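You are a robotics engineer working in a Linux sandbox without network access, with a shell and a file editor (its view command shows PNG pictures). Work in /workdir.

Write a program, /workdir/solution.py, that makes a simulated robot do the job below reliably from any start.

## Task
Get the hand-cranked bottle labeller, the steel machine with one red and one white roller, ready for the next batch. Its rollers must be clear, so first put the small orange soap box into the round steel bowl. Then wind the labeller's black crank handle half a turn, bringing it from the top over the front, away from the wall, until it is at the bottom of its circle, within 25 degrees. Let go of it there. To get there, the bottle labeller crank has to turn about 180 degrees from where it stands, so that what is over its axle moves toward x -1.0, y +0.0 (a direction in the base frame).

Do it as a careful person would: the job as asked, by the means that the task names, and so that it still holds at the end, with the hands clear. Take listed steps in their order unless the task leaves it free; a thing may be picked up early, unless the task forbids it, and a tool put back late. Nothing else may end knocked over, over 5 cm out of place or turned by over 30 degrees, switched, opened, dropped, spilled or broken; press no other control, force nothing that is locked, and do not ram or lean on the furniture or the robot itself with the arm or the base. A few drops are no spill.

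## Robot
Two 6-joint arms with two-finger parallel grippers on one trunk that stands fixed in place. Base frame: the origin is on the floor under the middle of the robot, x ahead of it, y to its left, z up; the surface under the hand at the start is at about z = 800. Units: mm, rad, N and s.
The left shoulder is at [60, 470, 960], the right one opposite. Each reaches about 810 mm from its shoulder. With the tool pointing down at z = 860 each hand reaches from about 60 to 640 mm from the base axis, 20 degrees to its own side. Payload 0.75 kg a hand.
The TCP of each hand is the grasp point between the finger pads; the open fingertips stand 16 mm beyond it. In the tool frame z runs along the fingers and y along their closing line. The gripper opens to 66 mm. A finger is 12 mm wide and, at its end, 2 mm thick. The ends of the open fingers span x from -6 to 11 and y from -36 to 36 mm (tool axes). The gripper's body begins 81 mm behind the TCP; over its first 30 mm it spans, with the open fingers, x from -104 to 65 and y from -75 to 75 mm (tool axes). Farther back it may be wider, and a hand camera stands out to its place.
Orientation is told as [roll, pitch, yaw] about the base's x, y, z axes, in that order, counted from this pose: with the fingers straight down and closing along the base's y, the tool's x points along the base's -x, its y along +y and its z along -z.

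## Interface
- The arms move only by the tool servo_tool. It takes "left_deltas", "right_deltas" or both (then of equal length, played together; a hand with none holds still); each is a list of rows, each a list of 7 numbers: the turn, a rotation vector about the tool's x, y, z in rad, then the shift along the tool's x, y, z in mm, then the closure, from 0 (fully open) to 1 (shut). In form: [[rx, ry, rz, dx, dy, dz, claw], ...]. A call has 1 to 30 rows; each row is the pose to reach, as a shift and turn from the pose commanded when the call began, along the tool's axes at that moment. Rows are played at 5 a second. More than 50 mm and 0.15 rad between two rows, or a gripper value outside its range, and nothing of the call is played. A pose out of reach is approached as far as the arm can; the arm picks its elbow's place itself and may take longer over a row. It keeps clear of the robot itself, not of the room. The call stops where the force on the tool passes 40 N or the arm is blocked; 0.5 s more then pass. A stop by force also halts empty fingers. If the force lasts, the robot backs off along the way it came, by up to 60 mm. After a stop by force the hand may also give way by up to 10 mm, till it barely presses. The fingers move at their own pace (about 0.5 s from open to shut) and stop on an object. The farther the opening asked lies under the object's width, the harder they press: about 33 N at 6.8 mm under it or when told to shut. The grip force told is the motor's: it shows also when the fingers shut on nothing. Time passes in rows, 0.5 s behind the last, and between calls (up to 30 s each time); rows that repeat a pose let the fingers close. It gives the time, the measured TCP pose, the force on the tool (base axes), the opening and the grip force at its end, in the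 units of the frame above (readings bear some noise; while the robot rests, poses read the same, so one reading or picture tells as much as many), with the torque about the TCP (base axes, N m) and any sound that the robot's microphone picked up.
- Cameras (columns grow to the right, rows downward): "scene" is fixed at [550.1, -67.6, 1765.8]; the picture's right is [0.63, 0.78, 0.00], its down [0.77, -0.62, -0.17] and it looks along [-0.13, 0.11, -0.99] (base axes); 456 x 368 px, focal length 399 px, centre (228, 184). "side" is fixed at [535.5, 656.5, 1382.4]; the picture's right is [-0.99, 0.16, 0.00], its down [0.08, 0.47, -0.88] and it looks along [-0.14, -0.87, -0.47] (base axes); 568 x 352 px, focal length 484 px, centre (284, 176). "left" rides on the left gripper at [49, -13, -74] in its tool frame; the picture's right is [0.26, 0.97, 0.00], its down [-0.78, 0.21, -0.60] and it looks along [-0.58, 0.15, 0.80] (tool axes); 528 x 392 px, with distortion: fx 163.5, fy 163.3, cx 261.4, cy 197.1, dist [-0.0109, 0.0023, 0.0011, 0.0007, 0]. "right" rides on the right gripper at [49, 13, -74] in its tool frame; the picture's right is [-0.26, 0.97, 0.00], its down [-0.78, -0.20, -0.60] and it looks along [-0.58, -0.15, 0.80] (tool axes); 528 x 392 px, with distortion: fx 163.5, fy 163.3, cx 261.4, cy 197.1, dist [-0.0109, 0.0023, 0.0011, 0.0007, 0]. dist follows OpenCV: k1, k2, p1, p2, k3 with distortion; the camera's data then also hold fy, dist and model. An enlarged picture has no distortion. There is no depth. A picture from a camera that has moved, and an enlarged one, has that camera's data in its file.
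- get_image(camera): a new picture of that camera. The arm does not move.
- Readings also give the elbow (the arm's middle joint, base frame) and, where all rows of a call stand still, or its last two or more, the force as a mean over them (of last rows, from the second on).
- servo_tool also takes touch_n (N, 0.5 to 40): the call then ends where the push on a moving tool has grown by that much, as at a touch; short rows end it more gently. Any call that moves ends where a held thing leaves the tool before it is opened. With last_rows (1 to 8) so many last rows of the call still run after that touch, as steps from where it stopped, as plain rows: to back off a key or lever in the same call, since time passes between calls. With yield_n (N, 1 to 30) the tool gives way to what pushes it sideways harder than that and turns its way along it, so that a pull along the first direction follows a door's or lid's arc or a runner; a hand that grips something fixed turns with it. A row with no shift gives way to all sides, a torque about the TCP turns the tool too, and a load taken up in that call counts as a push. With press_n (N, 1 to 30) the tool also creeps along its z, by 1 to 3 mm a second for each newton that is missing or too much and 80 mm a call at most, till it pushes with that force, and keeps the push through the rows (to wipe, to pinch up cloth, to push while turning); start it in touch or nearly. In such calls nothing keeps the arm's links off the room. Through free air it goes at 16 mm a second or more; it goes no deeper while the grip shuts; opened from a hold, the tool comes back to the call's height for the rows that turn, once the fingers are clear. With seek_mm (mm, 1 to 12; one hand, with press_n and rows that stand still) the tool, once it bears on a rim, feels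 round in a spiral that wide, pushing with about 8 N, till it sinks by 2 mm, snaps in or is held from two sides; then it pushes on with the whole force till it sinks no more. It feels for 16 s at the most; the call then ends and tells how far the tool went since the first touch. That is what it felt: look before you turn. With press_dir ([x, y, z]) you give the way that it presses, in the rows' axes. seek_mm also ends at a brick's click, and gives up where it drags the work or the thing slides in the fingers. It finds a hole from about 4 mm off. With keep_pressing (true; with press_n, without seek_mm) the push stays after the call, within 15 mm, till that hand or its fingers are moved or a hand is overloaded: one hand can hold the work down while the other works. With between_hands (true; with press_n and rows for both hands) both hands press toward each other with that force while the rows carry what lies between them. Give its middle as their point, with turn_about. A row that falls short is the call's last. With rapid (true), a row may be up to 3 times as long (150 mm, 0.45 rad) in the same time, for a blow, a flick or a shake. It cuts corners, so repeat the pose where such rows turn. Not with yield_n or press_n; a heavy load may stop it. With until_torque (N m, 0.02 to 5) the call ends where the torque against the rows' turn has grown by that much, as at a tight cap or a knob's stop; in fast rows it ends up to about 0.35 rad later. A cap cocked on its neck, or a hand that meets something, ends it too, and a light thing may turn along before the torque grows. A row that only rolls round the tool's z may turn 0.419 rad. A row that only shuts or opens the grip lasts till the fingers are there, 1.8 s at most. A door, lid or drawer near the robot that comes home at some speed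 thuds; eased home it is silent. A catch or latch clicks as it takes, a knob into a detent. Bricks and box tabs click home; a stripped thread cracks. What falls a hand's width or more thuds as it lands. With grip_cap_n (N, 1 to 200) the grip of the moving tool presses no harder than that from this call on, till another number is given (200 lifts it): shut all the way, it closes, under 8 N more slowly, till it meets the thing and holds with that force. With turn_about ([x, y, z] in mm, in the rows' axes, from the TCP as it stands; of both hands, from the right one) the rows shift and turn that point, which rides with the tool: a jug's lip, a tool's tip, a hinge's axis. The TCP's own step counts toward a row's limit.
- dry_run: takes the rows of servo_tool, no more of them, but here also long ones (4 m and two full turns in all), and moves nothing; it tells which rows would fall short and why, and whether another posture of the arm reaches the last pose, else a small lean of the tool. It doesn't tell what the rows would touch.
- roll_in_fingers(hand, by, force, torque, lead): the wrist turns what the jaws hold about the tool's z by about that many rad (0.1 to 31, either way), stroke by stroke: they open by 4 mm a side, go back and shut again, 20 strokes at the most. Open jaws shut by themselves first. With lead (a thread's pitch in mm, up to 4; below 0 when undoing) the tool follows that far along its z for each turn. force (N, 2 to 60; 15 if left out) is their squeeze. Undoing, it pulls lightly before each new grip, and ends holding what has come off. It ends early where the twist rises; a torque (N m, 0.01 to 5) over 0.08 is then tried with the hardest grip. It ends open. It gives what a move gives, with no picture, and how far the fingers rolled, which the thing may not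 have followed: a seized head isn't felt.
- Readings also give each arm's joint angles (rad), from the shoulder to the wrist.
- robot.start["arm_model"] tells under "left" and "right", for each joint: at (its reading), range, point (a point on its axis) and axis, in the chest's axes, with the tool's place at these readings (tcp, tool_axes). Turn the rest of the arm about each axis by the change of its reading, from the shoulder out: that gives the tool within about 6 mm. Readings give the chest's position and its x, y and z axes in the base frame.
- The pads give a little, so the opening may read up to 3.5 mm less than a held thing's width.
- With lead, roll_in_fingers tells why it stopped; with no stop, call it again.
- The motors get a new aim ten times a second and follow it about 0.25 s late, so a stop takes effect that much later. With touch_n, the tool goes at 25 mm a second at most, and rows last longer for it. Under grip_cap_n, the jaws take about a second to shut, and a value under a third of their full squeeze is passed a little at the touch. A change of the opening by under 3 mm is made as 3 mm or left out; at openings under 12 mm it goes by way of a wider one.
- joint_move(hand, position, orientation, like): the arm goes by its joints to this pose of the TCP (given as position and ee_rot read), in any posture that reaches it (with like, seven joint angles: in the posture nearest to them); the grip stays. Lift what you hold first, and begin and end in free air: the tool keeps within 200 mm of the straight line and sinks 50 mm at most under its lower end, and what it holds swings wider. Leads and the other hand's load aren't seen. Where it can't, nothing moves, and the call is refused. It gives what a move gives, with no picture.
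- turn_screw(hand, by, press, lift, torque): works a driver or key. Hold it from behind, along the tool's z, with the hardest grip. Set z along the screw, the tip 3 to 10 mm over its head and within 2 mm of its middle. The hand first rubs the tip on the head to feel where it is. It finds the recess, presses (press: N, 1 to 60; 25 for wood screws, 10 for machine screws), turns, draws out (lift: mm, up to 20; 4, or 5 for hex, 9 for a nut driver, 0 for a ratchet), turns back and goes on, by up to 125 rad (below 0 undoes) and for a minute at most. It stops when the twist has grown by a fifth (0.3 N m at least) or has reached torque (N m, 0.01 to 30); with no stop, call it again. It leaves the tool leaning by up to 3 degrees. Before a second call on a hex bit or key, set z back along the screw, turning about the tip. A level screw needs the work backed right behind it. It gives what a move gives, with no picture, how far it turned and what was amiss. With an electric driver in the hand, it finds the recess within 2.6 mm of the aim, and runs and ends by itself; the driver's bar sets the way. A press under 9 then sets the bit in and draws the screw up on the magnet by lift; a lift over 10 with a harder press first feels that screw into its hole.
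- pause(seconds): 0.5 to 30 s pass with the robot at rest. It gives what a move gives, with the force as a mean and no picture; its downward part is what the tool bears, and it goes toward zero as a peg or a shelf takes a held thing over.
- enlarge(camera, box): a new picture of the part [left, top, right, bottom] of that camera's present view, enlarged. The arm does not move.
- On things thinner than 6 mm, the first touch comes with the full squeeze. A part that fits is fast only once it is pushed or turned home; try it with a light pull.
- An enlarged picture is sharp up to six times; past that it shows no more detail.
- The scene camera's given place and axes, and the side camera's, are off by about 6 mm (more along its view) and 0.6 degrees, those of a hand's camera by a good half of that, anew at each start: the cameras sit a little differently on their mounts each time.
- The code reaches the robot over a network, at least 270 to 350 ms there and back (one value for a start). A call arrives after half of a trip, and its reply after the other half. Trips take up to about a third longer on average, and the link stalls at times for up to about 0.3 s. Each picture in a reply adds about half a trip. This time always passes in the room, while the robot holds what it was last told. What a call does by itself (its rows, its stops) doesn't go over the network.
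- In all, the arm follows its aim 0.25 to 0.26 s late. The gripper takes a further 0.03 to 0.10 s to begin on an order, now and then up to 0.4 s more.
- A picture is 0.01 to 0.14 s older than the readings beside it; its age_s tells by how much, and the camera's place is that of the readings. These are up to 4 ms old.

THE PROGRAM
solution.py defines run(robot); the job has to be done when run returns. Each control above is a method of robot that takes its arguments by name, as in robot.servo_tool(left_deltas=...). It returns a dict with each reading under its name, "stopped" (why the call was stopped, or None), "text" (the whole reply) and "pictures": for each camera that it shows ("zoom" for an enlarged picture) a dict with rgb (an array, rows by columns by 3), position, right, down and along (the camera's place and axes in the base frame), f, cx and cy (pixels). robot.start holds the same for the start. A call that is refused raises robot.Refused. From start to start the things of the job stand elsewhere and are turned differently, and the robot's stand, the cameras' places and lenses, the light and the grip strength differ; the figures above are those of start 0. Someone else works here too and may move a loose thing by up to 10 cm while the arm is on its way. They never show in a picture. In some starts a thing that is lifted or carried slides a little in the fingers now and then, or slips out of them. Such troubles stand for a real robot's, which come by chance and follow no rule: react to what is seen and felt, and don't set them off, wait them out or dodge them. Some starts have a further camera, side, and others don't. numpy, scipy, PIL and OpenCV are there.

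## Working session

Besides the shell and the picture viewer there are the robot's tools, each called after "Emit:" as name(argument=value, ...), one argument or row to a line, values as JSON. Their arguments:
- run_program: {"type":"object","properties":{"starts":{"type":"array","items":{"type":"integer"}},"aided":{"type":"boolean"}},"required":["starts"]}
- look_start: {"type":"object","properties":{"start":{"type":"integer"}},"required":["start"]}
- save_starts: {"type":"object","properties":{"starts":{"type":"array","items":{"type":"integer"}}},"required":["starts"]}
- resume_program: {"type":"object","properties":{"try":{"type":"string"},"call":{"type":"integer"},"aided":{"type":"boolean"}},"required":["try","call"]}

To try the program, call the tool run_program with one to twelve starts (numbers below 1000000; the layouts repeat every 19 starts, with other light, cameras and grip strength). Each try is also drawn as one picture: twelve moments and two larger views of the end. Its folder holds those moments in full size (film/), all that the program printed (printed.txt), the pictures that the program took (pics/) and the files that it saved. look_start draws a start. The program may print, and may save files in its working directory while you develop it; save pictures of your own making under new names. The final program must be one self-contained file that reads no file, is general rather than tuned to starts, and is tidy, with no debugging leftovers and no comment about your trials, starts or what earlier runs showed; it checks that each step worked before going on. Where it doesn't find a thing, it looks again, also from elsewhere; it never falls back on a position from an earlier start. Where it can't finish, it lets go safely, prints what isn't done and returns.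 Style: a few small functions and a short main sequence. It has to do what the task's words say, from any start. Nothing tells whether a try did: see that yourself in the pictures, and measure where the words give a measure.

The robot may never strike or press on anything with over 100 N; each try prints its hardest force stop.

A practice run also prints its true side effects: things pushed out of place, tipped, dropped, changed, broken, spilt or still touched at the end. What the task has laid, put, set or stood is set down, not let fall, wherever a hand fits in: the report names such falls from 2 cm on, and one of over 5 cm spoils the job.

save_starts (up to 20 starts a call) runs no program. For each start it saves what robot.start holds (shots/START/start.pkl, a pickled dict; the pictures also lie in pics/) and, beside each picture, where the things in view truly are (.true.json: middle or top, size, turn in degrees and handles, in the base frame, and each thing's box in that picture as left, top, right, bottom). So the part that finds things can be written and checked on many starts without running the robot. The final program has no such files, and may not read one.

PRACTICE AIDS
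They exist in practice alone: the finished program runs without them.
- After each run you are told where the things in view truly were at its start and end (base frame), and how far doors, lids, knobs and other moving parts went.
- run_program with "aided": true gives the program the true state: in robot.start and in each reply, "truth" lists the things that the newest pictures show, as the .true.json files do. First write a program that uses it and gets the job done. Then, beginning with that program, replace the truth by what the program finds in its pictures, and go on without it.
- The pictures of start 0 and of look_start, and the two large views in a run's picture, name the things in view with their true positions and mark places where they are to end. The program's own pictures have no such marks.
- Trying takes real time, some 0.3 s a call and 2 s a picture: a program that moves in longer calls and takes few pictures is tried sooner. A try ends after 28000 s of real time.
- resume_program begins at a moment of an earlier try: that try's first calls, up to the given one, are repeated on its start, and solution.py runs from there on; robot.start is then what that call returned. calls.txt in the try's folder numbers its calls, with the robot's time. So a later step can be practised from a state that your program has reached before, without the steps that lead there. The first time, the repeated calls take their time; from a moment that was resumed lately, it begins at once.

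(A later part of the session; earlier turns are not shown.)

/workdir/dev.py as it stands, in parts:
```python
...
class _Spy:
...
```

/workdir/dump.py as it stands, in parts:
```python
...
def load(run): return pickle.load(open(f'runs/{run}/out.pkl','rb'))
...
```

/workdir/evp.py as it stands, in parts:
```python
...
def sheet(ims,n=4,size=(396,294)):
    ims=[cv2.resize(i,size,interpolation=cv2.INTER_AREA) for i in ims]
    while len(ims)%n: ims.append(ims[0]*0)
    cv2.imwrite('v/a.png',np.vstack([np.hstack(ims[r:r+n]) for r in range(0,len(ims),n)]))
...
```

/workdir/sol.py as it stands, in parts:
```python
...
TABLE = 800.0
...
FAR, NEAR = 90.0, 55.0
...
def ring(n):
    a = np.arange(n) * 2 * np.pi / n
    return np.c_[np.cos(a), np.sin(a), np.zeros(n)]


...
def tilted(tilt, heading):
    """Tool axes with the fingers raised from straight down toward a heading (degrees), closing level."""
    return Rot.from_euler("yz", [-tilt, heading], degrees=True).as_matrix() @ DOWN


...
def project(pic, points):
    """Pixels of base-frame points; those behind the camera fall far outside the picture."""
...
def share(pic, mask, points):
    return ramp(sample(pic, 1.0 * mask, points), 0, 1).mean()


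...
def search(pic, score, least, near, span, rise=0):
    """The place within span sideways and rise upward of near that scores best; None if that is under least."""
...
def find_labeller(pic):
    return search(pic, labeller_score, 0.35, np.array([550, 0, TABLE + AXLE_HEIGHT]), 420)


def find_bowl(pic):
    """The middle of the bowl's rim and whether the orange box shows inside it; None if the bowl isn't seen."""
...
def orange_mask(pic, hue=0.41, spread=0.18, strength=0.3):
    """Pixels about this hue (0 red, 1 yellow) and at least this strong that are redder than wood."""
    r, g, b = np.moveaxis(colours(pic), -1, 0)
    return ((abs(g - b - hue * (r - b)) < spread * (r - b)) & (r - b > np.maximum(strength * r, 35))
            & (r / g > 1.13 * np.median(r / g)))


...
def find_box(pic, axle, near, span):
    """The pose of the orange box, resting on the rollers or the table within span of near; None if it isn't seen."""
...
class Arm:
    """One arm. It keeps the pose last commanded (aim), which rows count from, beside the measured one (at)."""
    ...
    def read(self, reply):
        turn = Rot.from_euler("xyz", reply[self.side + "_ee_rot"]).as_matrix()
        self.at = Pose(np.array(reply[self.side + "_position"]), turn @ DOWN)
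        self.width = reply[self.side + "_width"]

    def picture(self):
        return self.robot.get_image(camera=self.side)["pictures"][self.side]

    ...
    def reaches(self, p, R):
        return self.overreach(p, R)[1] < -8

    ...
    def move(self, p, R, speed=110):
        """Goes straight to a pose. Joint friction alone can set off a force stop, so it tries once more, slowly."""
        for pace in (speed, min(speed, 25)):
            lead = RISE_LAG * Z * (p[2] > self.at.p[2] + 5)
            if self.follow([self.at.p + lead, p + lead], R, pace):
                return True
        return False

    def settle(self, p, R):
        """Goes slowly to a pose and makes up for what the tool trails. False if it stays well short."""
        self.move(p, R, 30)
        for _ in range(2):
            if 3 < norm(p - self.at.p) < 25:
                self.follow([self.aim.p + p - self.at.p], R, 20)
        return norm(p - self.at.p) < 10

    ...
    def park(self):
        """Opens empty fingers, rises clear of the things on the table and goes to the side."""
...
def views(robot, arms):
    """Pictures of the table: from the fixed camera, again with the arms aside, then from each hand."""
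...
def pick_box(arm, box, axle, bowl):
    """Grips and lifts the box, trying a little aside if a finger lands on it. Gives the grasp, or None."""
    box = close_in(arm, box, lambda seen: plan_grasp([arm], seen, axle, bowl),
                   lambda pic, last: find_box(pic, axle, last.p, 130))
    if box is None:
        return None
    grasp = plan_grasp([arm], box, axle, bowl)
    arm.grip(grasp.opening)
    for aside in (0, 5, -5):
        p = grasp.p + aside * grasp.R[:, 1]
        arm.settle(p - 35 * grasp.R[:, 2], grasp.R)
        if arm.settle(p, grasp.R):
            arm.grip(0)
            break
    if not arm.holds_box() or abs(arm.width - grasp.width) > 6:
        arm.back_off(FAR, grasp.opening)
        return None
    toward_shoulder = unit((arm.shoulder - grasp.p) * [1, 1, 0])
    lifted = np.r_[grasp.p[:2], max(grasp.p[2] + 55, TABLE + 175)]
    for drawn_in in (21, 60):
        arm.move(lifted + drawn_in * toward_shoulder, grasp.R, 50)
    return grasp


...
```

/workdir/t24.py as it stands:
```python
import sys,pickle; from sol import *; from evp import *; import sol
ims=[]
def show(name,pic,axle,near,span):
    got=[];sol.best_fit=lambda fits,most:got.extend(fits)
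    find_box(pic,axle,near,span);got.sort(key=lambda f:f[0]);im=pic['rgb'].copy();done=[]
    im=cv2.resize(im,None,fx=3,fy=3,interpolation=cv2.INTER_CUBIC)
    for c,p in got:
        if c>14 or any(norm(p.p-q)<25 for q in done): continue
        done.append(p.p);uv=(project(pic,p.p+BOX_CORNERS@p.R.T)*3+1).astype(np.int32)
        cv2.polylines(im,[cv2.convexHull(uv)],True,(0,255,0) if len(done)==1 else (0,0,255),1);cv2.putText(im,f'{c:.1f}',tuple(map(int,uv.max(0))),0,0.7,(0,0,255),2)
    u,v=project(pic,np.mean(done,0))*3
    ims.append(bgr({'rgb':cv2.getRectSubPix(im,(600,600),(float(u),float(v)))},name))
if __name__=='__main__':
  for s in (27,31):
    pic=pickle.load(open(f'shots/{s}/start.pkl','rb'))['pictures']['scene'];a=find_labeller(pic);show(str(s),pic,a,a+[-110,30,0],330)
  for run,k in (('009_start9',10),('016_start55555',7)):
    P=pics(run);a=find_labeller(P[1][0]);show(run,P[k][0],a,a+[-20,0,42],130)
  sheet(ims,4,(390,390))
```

View /workdir/v/a.png

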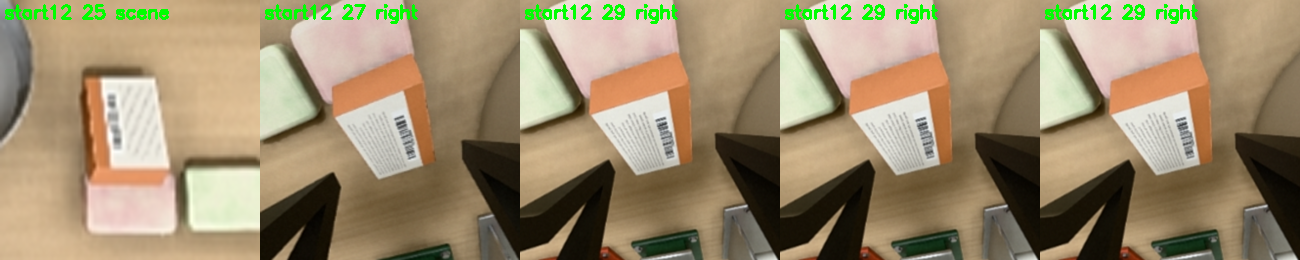

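```bash
cd /workdir && python - <<'E'
s=open('sol.py').read()
s=s.replace('''    for aside in (0, 5, -5):
        p = grasp.p + aside * grasp.R[:, 1]
        arm.settle(p - 35 * grasp.R[:, 2], grasp.R)
''','''    for aside, back in ((0, 35), (5, NEAR), (-5, NEAR)):
        p = grasp.p + aside * grasp.R[:, 1]
        arm.settle(p - back * grasp.R[:, 2], grasp.R)
''')
open('sol.py','w').write(s)
E
cat > surv.py <<'E'

def run(robot):
    robot=_Spy(robot)
    arms = [Arm(robot, "left"), Arm(robot, "right")]
    for i,pic in enumerate(views(robot,arms)):
        a=find_labeller(pic)
        if i==0: axle=a
        print(i,a,find_bowl(pic),getattr(find_box(pic,axle,axle-100*X,300),'p',None))
    pickle.dump((robot.start,_EV),open('ev.pkl','wb'))
E
cat sol.py dev.py surv.py > solution.py
```

```text
(no output)
```

Emit:
run_program(
  starts=[1,11,12],
  aided=true,
)

```text
start 1: the program ran to its end; ended at 43 s after 16 calls; force stops 0; side effects: none; picture: runs/020_start1/film.png
truly, at the start (base frame, mm): picked soap box middle [678.0, -80.0, 917.0], turned 180.0 degrees; steel wash bowl middle [503.0, 7.0, 838.0], turned 124.0 degrees; bottle labeller crank middle [698.0, -51.0, 886.0], turned to 0.0 degrees (shut 0.0, open 360.0); unstamped soap bar middle [436.0, -210.0, 812.0], turned -90.0 degrees; unstamped soap bar middle [436.0, -295.0, 812.0], turned -90.0 degrees; unstamped soap bar middle [436.0, -380.0, 812.0], turned -90.0 degrees; bottle labeller idle roller middle [658.0, -80.0, 875.0], turned to 9.6 degrees (shut 0.0, open 360.0); soap stamping press handle middle [731.0, -300.0, 973.0], turned to -0.0 degrees (shut 0.0, open 40.0)
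truly, at the end (base frame, mm): picked soap box middle [678.0, -80.0, 917.0], turned 180.0 degrees; steel wash bowl middle [503.0, 7.0, 838.0], turned 124.0 degrees; bottle labeller crank middle [698.0, -51.0, 886.0], turned to 0.0 degrees (shut 0.0, open 360.0); unstamped soap bar middle [436.0, -295.0, 812.0], turned -90.0 degrees; unstamped soap bar middle [436.0, -380.0, 812.0], turned -90.0 degrees; unstamped soap bar middle [436.0, -210.0, 812.0], turned -90.0 degrees; coaster blank middle [436.0, -520.0, 803.0], turned -90.0 degrees; coaster blank middle [436.0, -630.0, 803.0], turned -90.0 degrees; soap stamping press handle middle [731.0, -300.0, 973.0], turned to -0.0 degrees (shut 0.0, open 40.0)
truly, parts that move: bottle labeller crank turns from 0 (shut) to 360 (open) degrees: 0 at the start, 0 to 0 on the way, 0 at the end; bottle labeller idle roller turns from 0 (shut) to 360 (open) degrees: 9.6 at the start, 9.6 to 9.6 on the way, 9.6 at the end; soap stamping press handle turns from 0 (shut) to 40 (open) degrees: -0 at the start, -0 to -0 on the way, -0 at the end
0 [696. -86. 875.] (array([507.,   4., 875.]), np.False_) [680. -89. 917.]
1 [696. -84. 875.] (array([506.,   4., 875.]), np.False_) [681. -88. 917.]
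2 None (array([504.,   8., 875.]), np.False_) [689. -96. 912.]
3 None None [694. -79. 916.]
4 None (array([504.,  16., 875.]), np.False_) None
5 None None [690. -75. 917.]

start 11: the program ran to its end; ended at 42 s after 16 calls; force stops 0; side effects: none; picture: runs/020_start11/film.png
truly, at the start (base frame, mm): picked soap box middle [628.0, 70.0, 917.0], turned 180.0 degrees; steel wash bowl middle [460.0, -43.0, 838.0], turned 173.0 degrees; bottle labeller crank middle [648.0, 99.0, 886.0], turned to 0.0 degrees (shut 0.0, open 360.0); unstamped soap bar middle [310.0, -132.0, 812.0], turned -90.0 degrees; unstamped soap bar middle [310.0, -217.0, 812.0], turned -90.0 degrees; unstamped soap bar middle [310.0, -302.0, 812.0], turned -90.0 degrees; bottle labeller idle roller middle [608.0, 70.0, 875.0], turned to 9.6 degrees (shut 0.0, open 360.0); soap stamping press handle middle [681.0, -150.0, 973.0], turned to -0.0 degrees (shut 0.0, open 40.0)
truly, at the end (base frame, mm): picked soap box middle [628.0, 70.0, 917.0], turned 180.0 degrees; steel wash bowl middle [460.0, -43.0, 838.0], turned 173.0 degrees; bottle labeller crank middle [648.0, 99.0, 886.0], turned to 0.0 degrees (shut 0.0, open 360.0); unstamped soap bar middle [310.0, -302.0, 812.0], turned -90.0 degrees; unstamped soap bar middle [310.0, -217.0, 812.0], turned -90.0 degrees; coaster blank middle [310.0, -442.0, 803.0], turned -90.0 degrees; unstamped soap bar middle [310.0, -132.0, 812.0], turned -90.0 degrees; coaster blank middle [310.0, -552.0, 803.0], turned -90.0 degrees; coaster heat press handle middle [692.0, -360.0, 959.0], turned to -0.0 degrees (shut 0.0, open 40.0); soap stamping press handle middle [681.0, -150.0, 973.0], turned to -0.0 degrees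 (shut 0.0, open 40.0); coaster heat press power switch middle [626.0, -475.0, 828.0], turned to -7.0 degrees (shut -7.0, open 7.0); plain gift card case middle [310.0, -670.0, 811.0], turned -90.0 degrees
truly, parts that move: bottle labeller crank turns from 0 (shut) to 360 (open) degrees: 0 at the start, 0 to 0 on the way, 0 at the end; bottle labeller idle roller turns from 0 (shut) to 360 (open) degrees: 9.6 at the start, 9.6 to 9.6 on the way, 9.6 at the end; soap stamping press handle turns from 0 (shut) to 40 (open) degrees: -0 at the start, -0 to -0 on the way, -0 at the end; coaster heat press handle turns from 0 (shut) to 40 (open) degrees: -0 at the start, -0 to -0 on the way, -0 at the end; coaster heat press power switch turns from -7 (shut) to 7 (open) degrees: -7 at the start, -7 to -7 on the way, -7 at the end
0 [646.  64. 875.] (array([458., -44., 875.]), np.False_) [630.  67. 917.]
1 [646.  64. 875.] (array([458., -44., 875.]), np.False_) [629.  68. 917.]
2 [620.  78. 875.] (array([456., -46., 875.]), np.False_) [644.  72. 884.]
3 None (array([464., -45., 875.]), np.False_) None
4 None None [639.  64. 895.]
5 None (array([471., -36., 875.]), np.False_) None

start 12: the program ran to its end; ended at 42 s after 16 calls; force stops 0; side effects: none; picture: runs/020_start12/film.png
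truly, at the start (base frame, mm): picked soap box middle [628.0, -30.0, 917.0], turned 180.0 degrees; steel wash bowl middle [414.0, -34.0, 838.0], turned 30.0 degrees; bottle labeller crank middle [648.0, -1.0, 886.0], turned to 0.0 degrees (shut 0.0, open 360.0); unstamped soap bar middle [310.0, -207.0, 812.0], turned -90.0 degrees; unstamped soap bar middle [310.0, -292.0, 812.0], turned -90.0 degrees; unstamped soap bar middle [310.0, -377.0, 812.0], turned -90.0 degrees; bottle labeller idle roller middle [608.0, -30.0, 875.0], turned to 9.6 degrees (shut 0.0, open 360.0); soap stamping press handle middle [681.0, -250.0, 973.0], turned to -0.0 degrees (shut 0.0, open 40.0)
truly, at the end (base frame, mm): picked soap box middle [628.0, -30.0, 917.0], turned 180.0 degrees; steel wash bowl middle [414.0, -34.0, 838.0], turned 30.0 degrees; bottle labeller crank middle [648.0, -1.0, 886.0], turned to 0.0 degrees (shut 0.0, open 360.0); unstamped soap bar middle [310.0, -292.0, 812.0], turned -90.0 degrees; unstamped soap bar middle [310.0, -377.0, 812.0], turned -90.0 degrees; unstamped soap bar middle [310.0, -207.0, 812.0], turned -90.0 degrees; coaster blank middle [310.0, -517.0, 803.0], turned -90.0 degrees; soap stamping press handle middle [681.0, -250.0, 973.0], turned to -0.0 degrees (shut 0.0, open 40.0); coaster blank middle [310.0, -627.0, 803.0], turned -90.0 degrees; coaster heat press handle middle [692.0, -460.0, 959.0], turned to -0.0 degrees (shut 0.0, open 40.0)
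truly, parts that move: bottle labeller crank turns from 0 (shut) to 360 (open) degrees: 0 at the start, 0 to 0 on the way, 0 at the end; bottle labeller idle roller turns from 0 (shut) to 360 (open) degrees: 9.6 at the start, 9.6 to 9.6 on the way, 9.6 at the end; soap stamping press handle turns from 0 (shut) to 40 (open) degrees: -0 at the start, -0 to -0 on the way, -0 at the end; coaster heat press handle turns from 0 (shut) to 40 (open) degrees: -0 at the start, -0 to -0 on the way, -0 at the end; room light switch rocker turns from -7 (shut) to 7 (open) degrees: 7 at the start, 7 to 7 on the way, 7 at the end
0 [642. -26. 875.] (array([414., -28., 875.]), np.False_) [628. -27. 917.]
1 [649. -28. 875.] (array([414., -28., 875.]), np.False_) [628. -27. 917.]
2 None (array([410., -32., 875.]), np.False_) [645. -19. 898.]
3 [632.  -6. 875.] (array([406., -38., 875.]), np.False_) [632. -12. 909.]
4 [640. -22. 875.] None None
5 None None [639. -14. 898.]
```

Emit:
save_starts(
  starts=[500,501,502,503,504,506,507,508,509,510,511,512,513,514,515,516,517,518,519,520],
)

```text
shots/500: start.pkl, pics/000_scene.true.json, pics/000_right.true.json, pics/000_left.true.json, pics/000_side.true.json
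shots/501: start.pkl, pics/000_scene.true.json, pics/000_right.true.json, pics/000_left.true.json, pics/000_side.true.json
shots/502: start.pkl, pics/000_scene.true.json, pics/000_right.true.json, pics/000_left.true.json, pics/000_side.true.json
shots/503: start.pkl, pics/000_scene.true.json, pics/000_right.true.json, pics/000_left.true.json, pics/000_side.true.json
shots/504: start.pkl, pics/000_scene.true.json, pics/000_right.true.json, pics/000_left.true.json, pics/000_side.true.json
shots/506: start.pkl, pics/000_scene.true.json, pics/000_right.true.json, pics/000_left.true.json, pics/000_side.true.json
shots/507: start.pkl, pics/000_scene.true.json, pics/000_right.true.json, pics/000_left.true.json, pics/000_side.true.json
shots/508: start.pkl, pics/000_scene.true.json, pics/000_right.true.json, pics/000_left.true.json, pics/000_side.true.json
shots/509: start.pkl, pics/000_scene.true.json, pics/000_right.true.json, pics/000_left.true.json, pics/000_side.true.json
shots/510: start.pkl, pics/000_scene.true.json, pics/000_right.true.json, pics/000_left.true.json, pics/000_side.true.json
shots/511: start.pkl, pics/000_scene.true.json, pics/000_right.true.json, pics/000_left.true.json, pics/000_side.true.json
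shots/512: start.pkl, pics/000_scene.true.json, pics/000_right.true.json, pics/000_left.true.json, pics/000_side.true.json
shots/513: start.pkl, pics/000_scene.true.json, pics/000_right.true.json, pics/000_left.true.json, pics/000_side.true.json
shots/514: start.pkl, pics/000_scene.true.json, pics/000_right.true.json, pics/000_left.true.json, pics/000_side.true.json
shots/515: start.pkl, pics/000_scene.true.json, pics/000_right.true.json, pics/000_left.true.json, pics/000_side.true.json
shots/516: start.pkl, pics/000_scene.true.json, pics/000_right.true.json, pics/000_left.true.json, pics/000_side.true.json
shots/517: start.pkl, pics/000_scene.true.json, pics/000_right.true.json, pics/000_left.true.json, pics/000_side.true.json
shots/518: start.pkl, pics/000_scene.true.json, pics/000_right.true.json, pics/000_left.true.json, pics/000_side.true.json
shots/519: start.pkl, pics/000_scene.true.json, pics/000_right.true.json, pics/000_left.true.json, pics/000_side.true.json
shots/520: start.pkl, pics/000_scene.true.json, pics/000_right.true.json, pics/000_left.true.json, pics/000_side.true.json
```

Emit:
save_starts(
  starts=[521,522,523,524,525,526,527,528,529,530,531,532,533,534,535,536,537,538,539,540],
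)

```text
shots/521: start.pkl, pics/000_scene.true.json, pics/000_right.true.json, pics/000_left.true.json, pics/000_side.true.json
shots/522: start.pkl, pics/000_scene.true.json, pics/000_right.true.json, pics/000_left.true.json, pics/000_side.true.json
shots/523: start.pkl, pics/000_scene.true.json, pics/000_right.true.json, pics/000_left.true.json, pics/000_side.true.json
shots/524: start.pkl, pics/000_scene.true.json, pics/000_right.true.json, pics/000_left.true.json, pics/000_side.true.json
shots/525: start.pkl, pics/000_scene.true.json, pics/000_right.true.json, pics/000_left.true.json, pics/000_side.true.json
shots/526: start.pkl, pics/000_scene.true.json, pics/000_right.true.json, pics/000_left.true.json, pics/000_side.true.json
shots/527: start.pkl, pics/000_scene.true.json, pics/000_right.true.json, pics/000_left.true.json, pics/000_side.true.json
shots/528: start.pkl, pics/000_scene.true.json, pics/000_right.true.json, pics/000_left.true.json, pics/000_side.true.json
shots/529: start.pkl, pics/000_scene.true.json, pics/000_right.true.json, pics/000_left.true.json, pics/000_side.true.json
shots/530: start.pkl, pics/000_scene.true.json, pics/000_right.true.json, pics/000_left.true.json, pics/000_side.true.json
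shots/531: start.pkl, pics/000_scene.true.json, pics/000_right.true.json, pics/000_left.true.json, pics/000_side.true.json
shots/532: start.pkl, pics/000_scene.true.json, pics/000_right.true.json, pics/000_left.true.json, pics/000_side.true.json
shots/533: start.pkl, pics/000_scene.true.json, pics/000_right.true.json, pics/000_left.true.json, pics/000_side.true.json
shots/534: start.pkl, pics/000_scene.true.json, pics/000_right.true.json, pics/000_left.true.json, pics/000_side.true.json
shots/535: start.pkl, pics/000_scene.true.json, pics/000_right.true.json, pics/000_left.true.json, pics/000_side.true.json
shots/536: start.pkl, pics/000_scene.true.json, pics/000_right.true.json, pics/000_left.true.json, pics/000_side.true.json
shots/537: start.pkl, pics/000_scene.true.json, pics/000_right.true.json, pics/000_left.true.json, pics/000_side.true.json
shots/538: start.pkl, pics/000_scene.true.json, pics/000_right.true.json, pics/000_left.true.json, pics/000_side.true.json
shots/539: start.pkl, pics/000_scene.true.json, pics/000_right.true.json, pics/000_left.true.json, pics/000_side.true.json
shots/540: start.pkl, pics/000_scene.true.json, pics/000_right.true.json, pics/000_left.true.json, pics/000_side.true.json
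```

Emit:
save_starts(
  starts=[541,542,543,544,545,546,547,548,549,550,551,552,553,554,555,556,557,558,559,560],
)

```text
shots/541: start.pkl, pics/000_scene.true.json, pics/000_right.true.json, pics/000_left.true.json, pics/000_side.true.json
shots/542: start.pkl, pics/000_scene.true.json, pics/000_right.true.json, pics/000_left.true.json, pics/000_side.true.json
shots/543: start.pkl, pics/000_scene.true.json, pics/000_right.true.json, pics/000_left.true.json, pics/000_side.true.json
shots/544: start.pkl, pics/000_scene.true.json, pics/000_right.true.json, pics/000_left.true.json, pics/000_side.true.json
shots/545: start.pkl, pics/000_scene.true.json, pics/000_right.true.json, pics/000_left.true.json, pics/000_side.true.json
shots/546: start.pkl, pics/000_scene.true.json, pics/000_right.true.json, pics/000_left.true.json, pics/000_side.true.json
shots/547: start.pkl, pics/000_scene.true.json, pics/000_right.true.json, pics/000_left.true.json, pics/000_side.true.json
shots/548: start.pkl, pics/000_scene.true.json, pics/000_right.true.json, pics/000_left.true.json, pics/000_side.true.json
shots/549: start.pkl, pics/000_scene.true.json, pics/000_right.true.json, pics/000_left.true.json, pics/000_side.true.json
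shots/550: start.pkl, pics/000_scene.true.json, pics/000_right.true.json, pics/000_left.true.json, pics/000_side.true.json
shots/551: start.pkl, pics/000_scene.true.json, pics/000_right.true.json, pics/000_left.true.json, pics/000_side.true.json
shots/552: start.pkl, pics/000_scene.true.json, pics/000_right.true.json, pics/000_left.true.json, pics/000_side.true.json
shots/553: start.pkl, pics/000_scene.true.json, pics/000_right.true.json, pics/000_left.true.json, pics/000_side.true.json
shots/554: start.pkl, pics/000_scene.true.json, pics/000_right.true.json, pics/000_left.true.json, pics/000_side.true.json
shots/555: start.pkl, pics/000_scene.true.json, pics/000_right.true.json, pics/000_left.true.json, pics/000_side.true.json
shots/556: start.pkl, pics/000_scene.true.json, pics/000_right.true.json, pics/000_left.true.json, pics/000_side.true.json
shots/557: start.pkl, pics/000_scene.true.json, pics/000_right.true.json, pics/000_left.true.json, pics/000_side.true.json
shots/558: start.pkl, pics/000_scene.true.json, pics/000_right.true.json, pics/000_left.true.json, pics/000_side.true.json
shots/559: start.pkl, pics/000_scene.true.json, pics/000_right.true.json, pics/000_left.true.json, pics/000_side.true.json
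shots/560: start.pkl, pics/000_scene.true.json, pics/000_right.true.json, pics/000_left.true.json, pics/000_side.true.json
```

```bash
cd /workdir && head -c 700 shots/500/pics/000_scene.true.json; echo; cat > t29.py <<'E'
import glob,pickle,json,sys; from sol import *; import sol
from multiprocessing import Pool
np.set_printoptions(precision=2,suppress=True,linewidth=170)
def grid(c,span): 
    s=np.arange(-span,span+1,6);return c+np.stack(np.meshgrid(s,s,[0]),-1).reshape(-1,3)
def one(d):
    st=pickle.load(open(d+'/start.pkl','rb'));pic=st['pictures'][sys.argv[1]];T={}
    for f in glob.glob(d+'/pics/*.true.json'):
        J=json.load(open(f));J=J['things'] if isinstance(J,dict) and 'things' in J else J
        T.update({t['name']:t for t in J})
    box=np.array(T['picked soap box']['centre'],float);axle=box+[20,0,-42];bowl=np.array(T['steel wash bowl']['centre'])*[1,1,0]+[0,0,875]
    out=[]
    for f,c,ref in ((labeller_score,[550,0,875],axle),(bowl_score,[450,0,875],bowl)):
        g=grid(np.array(c,float),420);sc=f(pic,g);dd=norm(g-ref,axis=1);p=search(pic,f,-1,np.array(c,float),420)
        out+=[f(pic,p[None])[0],sc[dd>45].max(),norm(p-ref)]
    got=[];sol.best_fit=lambda fits,most:got.extend(fits)
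    a=find_labeller(pic);a=axle if a is None else a
    find_box(pic,a,(a+bowl)/2,300)
    t=min([(c,norm(p.p-box),np.argmax(abs(p.R[2]))) for c,p in got if norm(p.p-box)<35],default=(99,0,0));f=min([c for c,p in got if norm(p.p-box)>=35],default=99)
    opening = bowl + np.concatenate([radius * ring(radius) for radius in range(5, 75, 5)])
    return d,np.array(out+[*t,f,share(pic,orange_mask(pic),opening)*100])
if __name__=='__main__':
    D=[d for d in sorted(glob.glob('shots/*')) if len(d)>8 and sys.argv[1] in pickle.load(open(d+'/start.pkl','rb'))['pictures']]
    with Pool(2) as p: R=p.map(one,D)
    print(len(R),'lab T F err | bowl T F err | box cost err up F | share');print(np.percentile([r[1] for r in R],[0,5,50,95,100],axis=0))
    for d,r in R:
        if r[0]<.5 or r[1]>.3 or r[2]>20 or (r[3]>.5 and r[5]>20) or r[4]>.45 or r[6]>10 or r[8]!=2 or r[9]<r[6]+6: print(d,r)
E
time python t29.py scene
```

```text
{"time_s": 0.0, "things": [{"name": "picked soap box", "centre": [678.0, -80.0, 917.0], "size": [85.0, 32.0, 60.0], "yaw": 180.0, "tilt": 2, "foot_top_z": [886.0, 949.0], "box": [276, 279, 335, 330]}, {"name": "steel wash bowl", "centre": [466.0, -44.0, 838.0], "size": [180.0, 176.0, 75.0], "yaw": 81.0, "tilt": 0, "foot_top_z": [800.0, 875.0], "box": [164, 170, 264, 272]}, {"name": "bottle labeller crank", "centre": [698.0, -51.0, 886.0], "handles": [[698.0, 57.0, 928.0]], "moves": "turns", "axis": [0.0, -1.0, 0.0], "pivot": [698.0, -80.0, 875.0], "now": 0.0, "shut_open": [0.0, 360.0], "box": [277, 229, 374, 359]}, {"name": "unstamped soap bar", "centre": [360.0, -257.0, 812.0], "size": [76.
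60 lab T F err | bowl T F err | box cost err up F | share
[[ 0.47  0.12  0.71  0.63  0.17  1.41  0.88  1.42  0.   11.45  0.  ]
 [ 0.54  0.18  2.03  0.69  0.19  1.79  2.17  2.71  2.   25.33  0.  ]
 [ 0.79  0.25  8.62  0.9   0.23  7.09  3.99  7.05  2.   99.    0.  ]
 [ 0.98  0.4  16.92  0.98  0.29 14.38  7.42 13.67  2.   99.    0.  ]
 [ 1.    0.43 27.06  1.    0.32 17.68  9.55 21.85  2.   99.    0.  ]]
shots/500 [ 0.84  0.35  4.47  0.95  0.28  7.02  3.25  5.76  2.   34.85  0.  ]
shots/504 [ 0.88  0.41  8.02  0.96  0.29  9.06  4.46 10.54  2.   36.44  0.  ]
shots/506 [ 0.84  0.3  13.29  0.87  0.2   6.08  5.31  4.49  2.   35.01  0.  ]
shots/508 [ 0.95  0.4  16.92  0.87  0.19 14.32  3.55  7.58  2.   32.46  0.  ]
shots/509 [ 0.94  0.31  9.43  0.96  0.28 10.59  3.55 10.08  2.   99.    0.  ]
shots/510 [ 0.98  0.41  6.8   0.95  0.2   6.5   3.28  4.95  2.   29.09  0.  ]
shots/511 [ 0.97  0.38  0.71  0.78  0.24  2.55  6.47  3.17  2.   99.    0.  ]
shots/514 [ 1.    0.25 27.06  0.8   0.2  17.68  5.58 21.85  2.   99.    0.  ]
shots/516 [ 0.84  0.35  3.2   0.94  0.27  7.62  3.36  3.61  2.   97.8   0.  ]
shots/517 [ 0.84  0.32  3.54  0.96  0.22  6.26  3.02  5.97  2.   99.    0.  ]
shots/519 [ 0.79  0.3   5.02  0.9   0.28  9.71  3.33  5.94  2.   25.33  0.  ]
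shots/523 [ 0.68  0.31  2.24  0.81  0.27  1.58  2.19  2.75  2.   99.    0.  ]
shots/525 [ 0.82  0.33  8.14  0.93  0.19  8.63  2.82  7.87  2.   34.58  0.  ]
shots/530 [ 1.    0.34  4.03  0.92  0.21  4.03  6.48  4.54  2.   65.77  0.  ]
shots/532 [ 0.91  0.37  4.72  0.94  0.26 12.82  1.69  4.67  2.   99.    0.  ]
shots/535 [ 0.49  0.18  2.06  0.75  0.22  1.58  2.25  2.96  2.   99.    0.  ]
shots/538 [ 0.7   0.3  10.2   0.87  0.29  2.06  7.75 13.66  0.   44.02  0.  ]
shots/540 [ 0.47  0.12  5.1   0.66  0.19 10.55  4.5   8.05  2.   58.81  0.  ]
shots/542 [ 0.86  0.39 14.84  0.99  0.27 11.85  3.5  12.78  2.   35.33  0.  ]
shots/543 [ 0.94  0.36  4.3   0.87  0.28  6.04  0.88  5.11  2.   99.    0.  ]
shots/545 [ 0.77  0.32 20.94  0.94  0.25 15.57  4.66 13.89  2.   99.    0.  ]
shots/548 [ 0.84  0.33 16.01  0.82  0.21  7.91  3.62  7.66  2.   31.29  0.  ]
shots/552 [ 0.97  0.43  9.39  0.97  0.28  4.12  4.14  7.83  2.   27.33  0.  ]
shots/553 [ 0.89  0.4   2.06  0.96  0.25  7.5   3.03  5.31  2.   27.53  0.  ]
shots/556 [ 0.78  0.31  9.92  0.92  0.29  8.06  5.43 11.42  2.   42.04  0.  ]
shots/558 [ 0.88  0.37  6.4   1.    0.22  6.58  7.41  4.95  2.   30.54  0.  ]
real	1m15.435s
user	1m58.269s
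sys	0m5.463s
```

```bash
cd /workdir && cat > t30.py <<'E'
from t24 import *
for s in (538,558,514):
    pic=pickle.load(open(f'shots/{s}/start.pkl','rb'))['pictures']['scene'];a=find_labeller(pic);show(str(s),pic,a,a+[-110,30,0],330)
    got=[];sol.best_fit=lambda fits,most:got.extend(fits);find_box(pic,a,a,300)
    print(s,pic['position'],[(u,round(min([c for c,p in got if np.argmax(abs(p.R[2]))==u],default=99),1)) for u in range(3)])
    u,v=project(pic,a+[-20,0,42]);im=cv2.getRectSubPix(pic['rgb'],(70,70),(float(u),float(v)));ims[-1]=bgr({'rgb':cv2.resize(im,(390,390),interpolation=cv2.INTER_CUBIC)},str(s))
sheet(ims,3,(330,330))
E
python t30.py
```

```text
538 [ 704.8  -81.1 1711.1] [(0, np.float64(7.8)), (1, np.float64(44.0)), (2, np.float64(10.6))]
558 [ 580.4   29.5 1765.3] [(0, np.float64(8.8)), (1, 99), (2, np.float64(7.4))]
514 [ 319.8  149.8 1701.2] [(0, np.float64(11.2)), (1, 99), (2, np.float64(5.6))]
```

View /workdir/v/a.png

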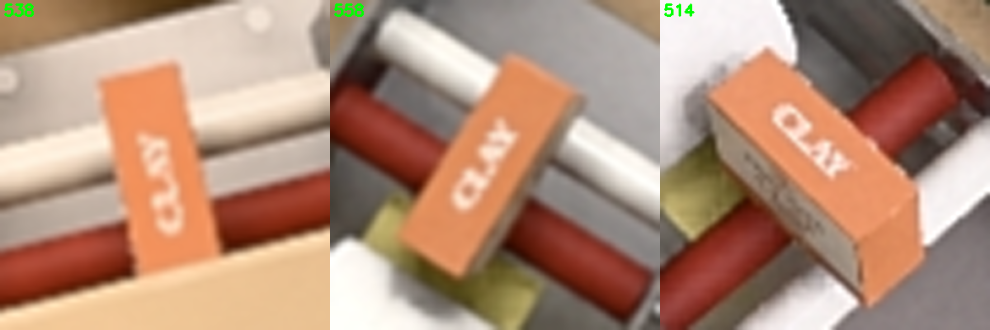

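```bash
cd /workdir && python t29.py side | head -24 | cut -c1-120; python - <<'E'
import glob,pickle,numpy as np
np.set_printoptions(precision=0,suppress=True,linewidth=170)
P={int(d.split('/')[1]):pickle.load(open(d,'rb'))['pictures'] for d in glob.glob('shots/*/start.pkl')}
print(np.percentile([p['scene']['position'] for p in P.values()],[0,10,50,90,100],axis=0))
print([(s,p['scene']['position']) for s,p in P.items() if p['scene']['position'][0]>660])
print(sum('side' in p for p in P.values()),len(P));print(np.percentile([p['side']['position'] for p in P.values() if 'side' in p],[0,10,50,90,100],axis=0))
E
```

```text
60 lab T F err | bowl T F err | box cost err up F | share
[[  0.15   0.15   9.19   0.54   0.18   1.     1.13   0.     0.    10.65   0.  ]
 [  0.19   0.16  14.08   0.61   0.2    1.79   1.9    0.     0.    11.56   0.  ]
 [  0.33   0.24 295.69   0.76   0.22   5.97  18.61   5.07   2.    19.58   0.  ]
 [  0.58   0.46 344.79   0.88   0.29  14.59  99.    27.39   2.    99.15   0.  ]
 [  0.7    0.56 401.99   0.96   0.33  16.64  99.    29.77   2.   172.3    3.24]]
shots/500 [  0.39   0.33 334.     0.74   0.2   14.14  99.     0.     0.    17.93   0.  ]
shots/501 [  0.6    0.56 334.     0.71   0.21  10.74  99.     0.     0.    22.26   0.  ]
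shots/502 [  0.2    0.16 348.86   0.78   0.33   6.5   17.21  12.38   2.    13.06   0.  ]
shots/503 [ 0.19  0.18 99.75  0.85  0.23  8.73  2.65  2.08  2.   21.56  0.  ]
shots/504 [ 0.3   0.24 20.52  0.8   0.2   4.61  2.75  2.07  2.   28.43  0.  ]
shots/506 [  0.35   0.32 328.87   0.78   0.22   4.27  99.     0.     0.    15.5    0.  ]
shots/507 [  0.19   0.18 326.92   0.62   0.22  11.85   4.25  13.65   2.    32.92   0.  ]
shots/508 [ 0.33  0.24 16.01  0.96  0.21  5.7   4.04  5.05  2.   26.02  0.  ]
shots/509 [ 0.24  0.24 92.54  0.82  0.24  5.32  1.57  4.58  2.   19.08  0.  ]
shots/510 [  0.34   0.3  302.51   0.82   0.22   1.    99.     0.     0.    19.58   0.  ]
shots/511 [ 0.46  0.24 13.46  0.72  0.27  8.02  4.47  4.25  2.   50.92  0.  ]
shots/512 [  0.34   0.28 313.01   0.68   0.2    7.16  25.36  21.64   2.    19.59   0.  ]
shots/513 [ 0.42  0.23 16.81  0.85  0.29  3.35 13.39 12.95  2.   13.43  0.  ]
shots/514 [  0.39   0.36 302.78   0.74   0.24   7.43  99.     0.     0.    11.57   0.  ]
shots/515 [ 0.34  0.26 32.6   0.72  0.29 12.   27.13 26.33  0.   13.88  0.  ]
shots/516 [ 0.36  0.28 24.17  0.77  0.22  7.21 20.69 29.77  2.   21.35  0.  ]
shots/517 [ 0.24  0.21 24.99  0.64  0.2   4.53  2.66  1.42  2.   27.77  0.  ]
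shots/518 [  0.44   0.41 334.79   0.85   0.21   3.2   99.     0.     0.    26.7    0.  ]
[[   6. -286. 1676.]
 [ 278. -176. 1701.]
 [ 562.  -35. 1738.]
 [ 686.  143. 1777.]
 [ 730.  374. 2061.]]
[(3, array([ 730.,  154., 1676.])), (552, array([ 678.,   48., 1708.])), (523, array([ 691.,  -41., 1721.])), (538, array([ 705.,  -81., 1711.])), (33, array([ 721.,  270., 2061.])), (504, array([ 685., -158., 1711.])), (9, array([ 678., -196., 1690.])), (2, array([ 706.,  142., 1688.])), (13, array([ 706., -114., 1704.])), (14, array([ 692., -144., 1727.])), (507, array([ 675.,   91., 1706.])), (29, array([ 705., -120., 1709.])), (550, array([ 672., -286., 2051.])), (553, array([ 698., -105., 1697.])), (545, array([ 692.,  -94., 1709.])), (542, array([ 674., -101., 1721.]))]
99 99
[[  88.  255. 1359.]
 [ 246.  449. 1387.]
 [ 592.  590. 1548.]
 [ 772.  853. 1869.]
 [ 821. 1123. 2228.]]
```

```bash
cd /workdir && python - <<'E'
import pickle; from evp import *
sheet([bgr(pickle.load(open(f'shots/{s}/start.pkl','rb'))['pictures']['scene'],str(s)) for s in (538,13,29,553,3,523,535,540)],4,(380,290))
E
```

```text
(no output)
```

View /workdir/v/a.png

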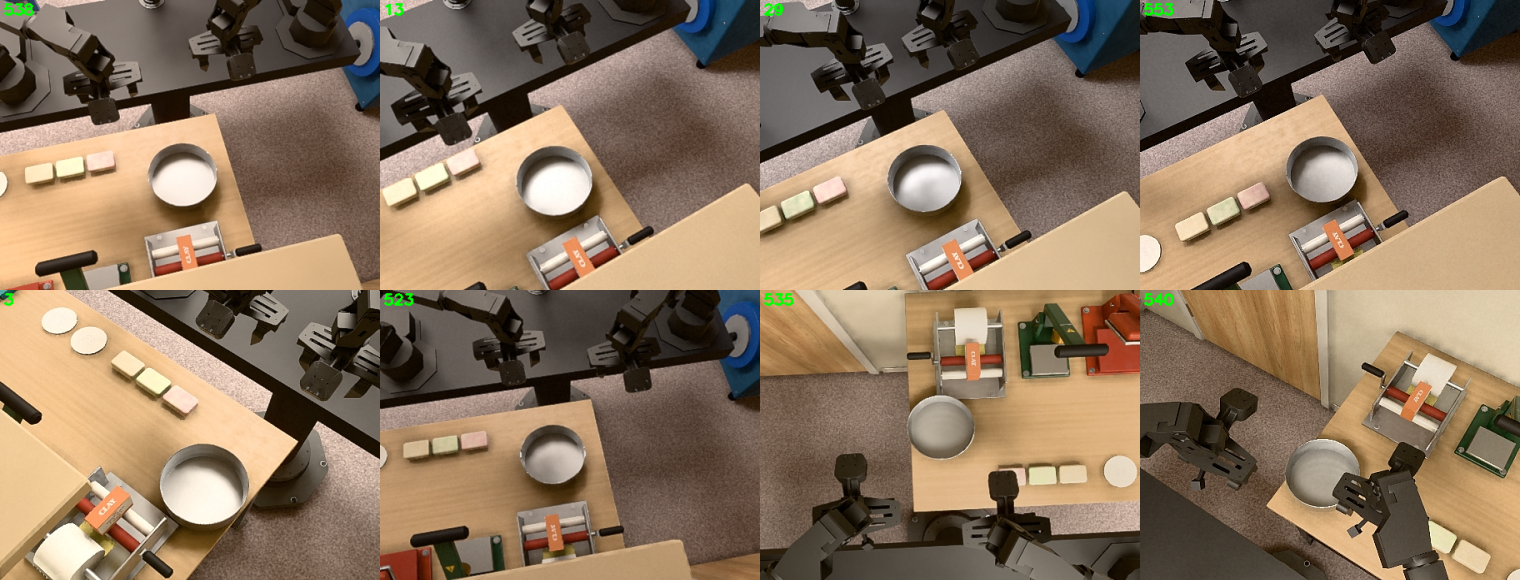

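```bash
cd /workdir && cat > surv.py <<'E'

def run(robot):
    robot=_Spy(robot)
    arms = [Arm(robot, "left"), Arm(robot, "right")]
    for a in arms: a.park()
    for arm in arms:
        for x,y,z,tilt in ((400,120,250,0),(400,20,250,0),(480,20,280,15),(560,20,280,35),(600,40,260,45),(560,110,280,35)):
            ok=arm.move(np.array([x, y * arm.outward, TABLE + z]), tilted(tilt, -25 * arm.outward));arm.picture()
            if not ok or not arm.reaches(np.array([x, y * arm.outward, TABLE + z]), tilted(tilt, -25 * arm.outward)): print(arm.side,x,y,z,tilt,ok,arm.at.p)
        arm.park()
    pickle.dump((robot.start,_EV),open('ev.pkl','wb'))
E
cat sol.py dev.py surv.py > solution.py
```

```text
(no output)
```

Emit:
run_program(
  starts=[538,11,535,12],
  aided=true,
)

```text
start 538: the program ran to its end; ended at 44 s after 28 calls; force stops 0; side effects: none; picture: runs/024_start538/film.png
truly, at the start (base frame, mm): picked soap box middle [678.0, -80.0, 917.0], turned 180.0 degrees; steel wash bowl middle [466.0, -44.0, 838.0], turned 81.0 degrees; bottle labeller crank middle [698.0, -51.0, 886.0], turned to 0.0 degrees (shut 0.0, open 360.0); unstamped soap bar middle [360.0, -257.0, 812.0], turned -90.0 degrees; unstamped soap bar middle [360.0, -342.0, 812.0], turned -90.0 degrees; unstamped soap bar middle [360.0, -427.0, 812.0], turned -90.0 degrees; bottle labeller idle roller middle [658.0, -80.0, 875.0], turned to 9.6 degrees (shut 0.0, open 360.0)
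truly, at the end (base frame, mm): picked soap box middle [678.0, -80.0, 917.0], turned 180.0 degrees; steel wash bowl middle [466.0, -44.0, 838.0], turned 81.0 degrees; bottle labeller crank middle [698.0, -51.0, 886.0], turned to 0.0 degrees (shut 0.0, open 360.0); unstamped soap bar middle [360.0, -342.0, 812.0], turned -90.0 degrees; unstamped soap bar middle [360.0, -257.0, 812.0], turned -90.0 degrees; unstamped soap bar middle [360.0, -427.0, 812.0], turned -90.0 degrees; coaster blank middle [360.0, -567.0, 803.0], turned -90.0 degrees; soap stamping press handle middle [731.0, -300.0, 973.0], turned to -0.0 degrees (shut 0.0, open 40.0); coaster blank middle [360.0, -677.0, 803.0], turned -90.0 degrees
truly, parts that move: bottle labeller crank turns from 0 (shut) to 360 (open) degrees: 0 at the start, 0 to 0 on the way, 0 at the end; bottle labeller idle roller turns from 0 (shut) to 360 (open) degrees: 9.6 at the start, 9.6 to 9.6 on the way, 9.6 at the end; soap stamping press handle turns from 0 (shut) to 40 (open) degrees: -0 at the start, -0 to -0 on the way, -0 at the end; room light switch rocker turns from -7 (shut) to 7 (open) degrees: 7 at the start, 7 to 7 on the way, 7 at the end
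left 400 20 250 0 True [ 381.   47. 1035.]
left 480 20 280 15 True [ 445.   57. 1059.]
left 560 20 280 35 True [ 530.   47. 1080.]
left 600 40 260 45 True [ 593.   44. 1061.]
right 400 20 250 0 True [ 380.  -49. 1038.]
right 480 20 280 15 True [ 446.  -57. 1054.]
right 560 20 280 35 True [ 531.  -46. 1088.]
right 600 40 260 45 True [ 594.  -42. 1063.]

start 11: the program ran to its end; ended at 45 s after 28 calls; force stops 0; side effects: none; picture: runs/024_start11/film.png
truly, at the start (base frame, mm): picked soap box middle [628.0, 70.0, 917.0], turned 180.0 degrees; steel wash bowl middle [460.0, -43.0, 838.0], turned 173.0 degrees; bottle labeller crank middle [648.0, 99.0, 886.0], turned to 0.0 degrees (shut 0.0, open 360.0); unstamped soap bar middle [310.0, -132.0, 812.0], turned -90.0 degrees; unstamped soap bar middle [310.0, -217.0, 812.0], turned -90.0 degrees; unstamped soap bar middle [310.0, -302.0, 812.0], turned -90.0 degrees; bottle labeller idle roller middle [608.0, 70.0, 875.0], turned to 9.6 degrees (shut 0.0, open 360.0); soap stamping press handle middle [681.0, -150.0, 973.0], turned to -0.0 degrees (shut 0.0, open 40.0)
truly, at the end (base frame, mm): picked soap box middle [628.0, 70.0, 917.0], turned 180.0 degrees; steel wash bowl middle [460.0, -43.0, 838.0], turned 173.0 degrees; bottle labeller crank middle [648.0, 99.0, 886.0], turned to 0.0 degrees (shut 0.0, open 360.0); unstamped soap bar middle [310.0, -302.0, 812.0], turned -90.0 degrees; unstamped soap bar middle [310.0, -217.0, 812.0], turned -90.0 degrees; coaster blank middle [310.0, -442.0, 803.0], turned -90.0 degrees; unstamped soap bar middle [310.0, -132.0, 812.0], turned -90.0 degrees; coaster blank middle [310.0, -552.0, 803.0], turned -90.0 degrees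; coaster heat press handle middle [692.0, -360.0, 959.0], turned to -0.0 degrees (shut 0.0, open 40.0); soap stamping press handle middle [681.0, -150.0, 973.0], turned to -0.0 degrees (shut 0.0, open 40.0); plain gift card case middle [310.0, -670.0, 811.0], turned -90.0 degrees; coaster heat press power switch middle [626.0, -475.0, 828.0], turned to -7.0 degrees (shut -7.0, open 7.0); bottle labeller idle roller middle [608.0, 70.0, 875.0], turned to 9.6 degrees (shut 0.0, open 360.0)
truly, parts that move: bottle labeller crank turns from 0 (shut) to 360 (open) degrees: 0 at the start, 0 to 0 on the way, 0 at the end; bottle labeller idle roller turns from 0 (shut) to 360 (open) degrees: 9.6 at the start, 9.6 to 9.6 on the way, 9.6 at the end; soap stamping press handle turns from 0 (shut) to 40 (open) degrees: -0 at the start, -0 to -0 on the way, -0 at the end; coaster heat press handle turns from 0 (shut) to 40 (open) degrees: -0 at the start, -0 to -0 on the way, -0 at the end; coaster heat press power switch turns from -7 (shut) to 7 (open) degrees: -7 at the start, -7 to -7 on the way, -7 at the end; room light switch rocker turns from -7 (shut) to 7 (open) degrees: 7 at the start, 7 to 7 on the way, 7 at the end
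left 400 20 250 0 True [ 381.   50. 1038.]
left 480 20 280 15 True [ 447.   58. 1057.]
left 560 20 280 35 True [ 532.   47. 1082.]
left 600 40 260 45 True [ 593.   42. 1059.]
right 400 20 250 0 True [ 381.  -47. 1041.]
right 480 20 280 15 True [ 445.  -57. 1054.]
right 560 20 280 35 True [ 530.  -46. 1086.]
right 600 40 260 45 True [ 593.  -41. 1066.]

start 535: the program ran to its end; ended at 45 s after 28 calls; force stops 0; side effects: none; picture: runs/024_start535/film.png
truly, at the start (base frame, mm): picked soap box middle [678.0, -80.0, 917.0], turned 180.0 degrees; steel wash bowl middle [510.0, 10.0, 838.0], turned -56.0 degrees; bottle labeller crank middle [698.0, -51.0, 886.0], turned to 0.0 degrees (shut 0.0, open 360.0); unstamped soap bar middle [360.0, -178.0, 812.0], turned -90.0 degrees; unstamped soap bar middle [360.0, -263.0, 812.0], turned -90.0 degrees; unstamped soap bar middle [360.0, -348.0, 812.0], turned -90.0 degrees; bottle labeller idle roller middle [658.0, -80.0, 875.0], turned to 9.6 degrees (shut 0.0, open 360.0)
truly, at the end (base frame, mm): picked soap box middle [678.0, -80.0, 917.0], turned 180.0 degrees; steel wash bowl middle [510.0, 10.0, 838.0], turned -56.0 degrees; bottle labeller crank middle [698.0, -51.0, 886.0], turned to 0.0 degrees (shut 0.0, open 360.0); unstamped soap bar middle [360.0, -348.0, 812.0], turned -90.0 degrees; unstamped soap bar middle [360.0, -263.0, 812.0], turned -90.0 degrees; unstamped soap bar middle [360.0, -178.0, 812.0], turned -90.0 degrees; coaster blank middle [360.0, -488.0, 803.0], turned -90.0 degrees; coaster blank middle [360.0, -598.0, 803.0], turned -90.0 degrees; soap stamping press handle middle [731.0, -300.0, 973.0], turned to -0.0 degrees (shut 0.0, open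 40.0)
truly, parts that move: bottle labeller crank turns from 0 (shut) to 360 (open) degrees: 0 at the start, 0 to 0 on the way, 0 at the end; bottle labeller idle roller turns from 0 (shut) to 360 (open) degrees: 9.6 at the start, 9.6 to 9.6 on the way, 9.6 at the end; soap stamping press handle turns from 0 (shut) to 40 (open) degrees: -0 at the start, -0 to -0 on the way, -0 at the end; room light switch rocker turns from -7 (shut) to 7 (open) degrees: 7 at the start, 7 to 7 on the way, 7 at the end
left 400 20 250 0 True [ 381.   48. 1038.]
left 480 20 280 15 True [ 446.   56. 1054.]
left 560 20 280 35 True [ 530.   47. 1084.]
left 600 40 260 45 True [ 593.   43. 1061.]
right 400 20 250 0 True [ 383.  -47. 1039.]
right 480 20 280 15 True [ 446.  -56. 1053.]
right 560 20 280 35 True [ 531.  -46. 1085.]
right 600 40 260 45 True [ 592.  -44. 1060.]

start 12: the program ran to its end; ended at 44 s after 28 calls; force stops 0; side effects: none; picture: runs/024_start12/film.png
truly, at the start (base frame, mm): picked soap box middle [628.0, -30.0, 917.0], turned 180.0 degrees; steel wash bowl middle [414.0, -34.0, 838.0], turned 30.0 degrees; bottle labeller crank middle [648.0, -1.0, 886.0], turned to 0.0 degrees (shut 0.0, open 360.0); unstamped soap bar middle [310.0, -207.0, 812.0], turned -90.0 degrees; unstamped soap bar middle [310.0, -292.0, 812.0], turned -90.0 degrees; unstamped soap bar middle [310.0, -377.0, 812.0], turned -90.0 degrees; bottle labeller idle roller middle [608.0, -30.0, 875.0], turned to 9.6 degrees (shut 0.0, open 360.0); soap stamping press handle middle [681.0, -250.0, 973.0], turned to -0.0 degrees (shut 0.0, open 40.0)
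truly, at the end (base frame, mm): picked soap box middle [628.0, -30.0, 917.0], turned 180.0 degrees; steel wash bowl middle [414.0, -34.0, 838.0], turned 30.0 degrees; bottle labeller crank middle [648.0, -1.0, 886.0], turned to 0.0 degrees (shut 0.0, open 360.0); unstamped soap bar middle [310.0, -292.0, 812.0], turned -90.0 degrees; unstamped soap bar middle [310.0, -377.0, 812.0], turned -90.0 degrees; unstamped soap bar middle [310.0, -207.0, 812.0], turned -90.0 degrees; coaster blank middle [310.0, -517.0, 803.0], turned -90.0 degrees; soap stamping press handle middle [681.0, -250.0, 973.0], turned to -0.0 degrees (shut 0.0, open 40.0); coaster blank middle [310.0, -627.0, 803.0], turned -90.0 degrees; coaster heat press handle middle [692.0, -460.0, 959.0], turned to -0.0 degrees (shut 0.0, open 40.0)
truly, parts that move: bottle labeller crank turns from 0 (shut) to 360 (open) degrees: 0 at the start, 0 to 0 on the way, 0 at the end; bottle labeller idle roller turns from 0 (shut) to 360 (open) degrees: 9.6 at the start, 9.6 to 9.6 on the way, 9.6 at the end; soap stamping press handle turns from 0 (shut) to 40 (open) degrees: -0 at the start, -0 to -0 on the way, -0 at the end; coaster heat press handle turns from 0 (shut) to 40 (open) degrees: -0 at the start, -0 to -0 on the way, -0 at the end; room light switch rocker turns from -7 (shut) to 7 (open) degrees: 7 at the start, 7 to 7 on the way, 7 at the end
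left 400 20 250 0 True [ 381.   47. 1036.]
left 480 20 280 15 True [ 446.   56. 1054.]
left 560 20 280 35 True [ 531.   46. 1080.]
left 600 40 260 45 True [ 592.   43. 1059.]
right 400 20 250 0 True [ 382.  -47. 1036.]
right 480 20 280 15 True [ 446.  -56. 1053.]
right 560 20 280 35 True [ 531.  -46. 1079.]
right 600 40 260 45 True [ 594.  -42. 1065.]
```

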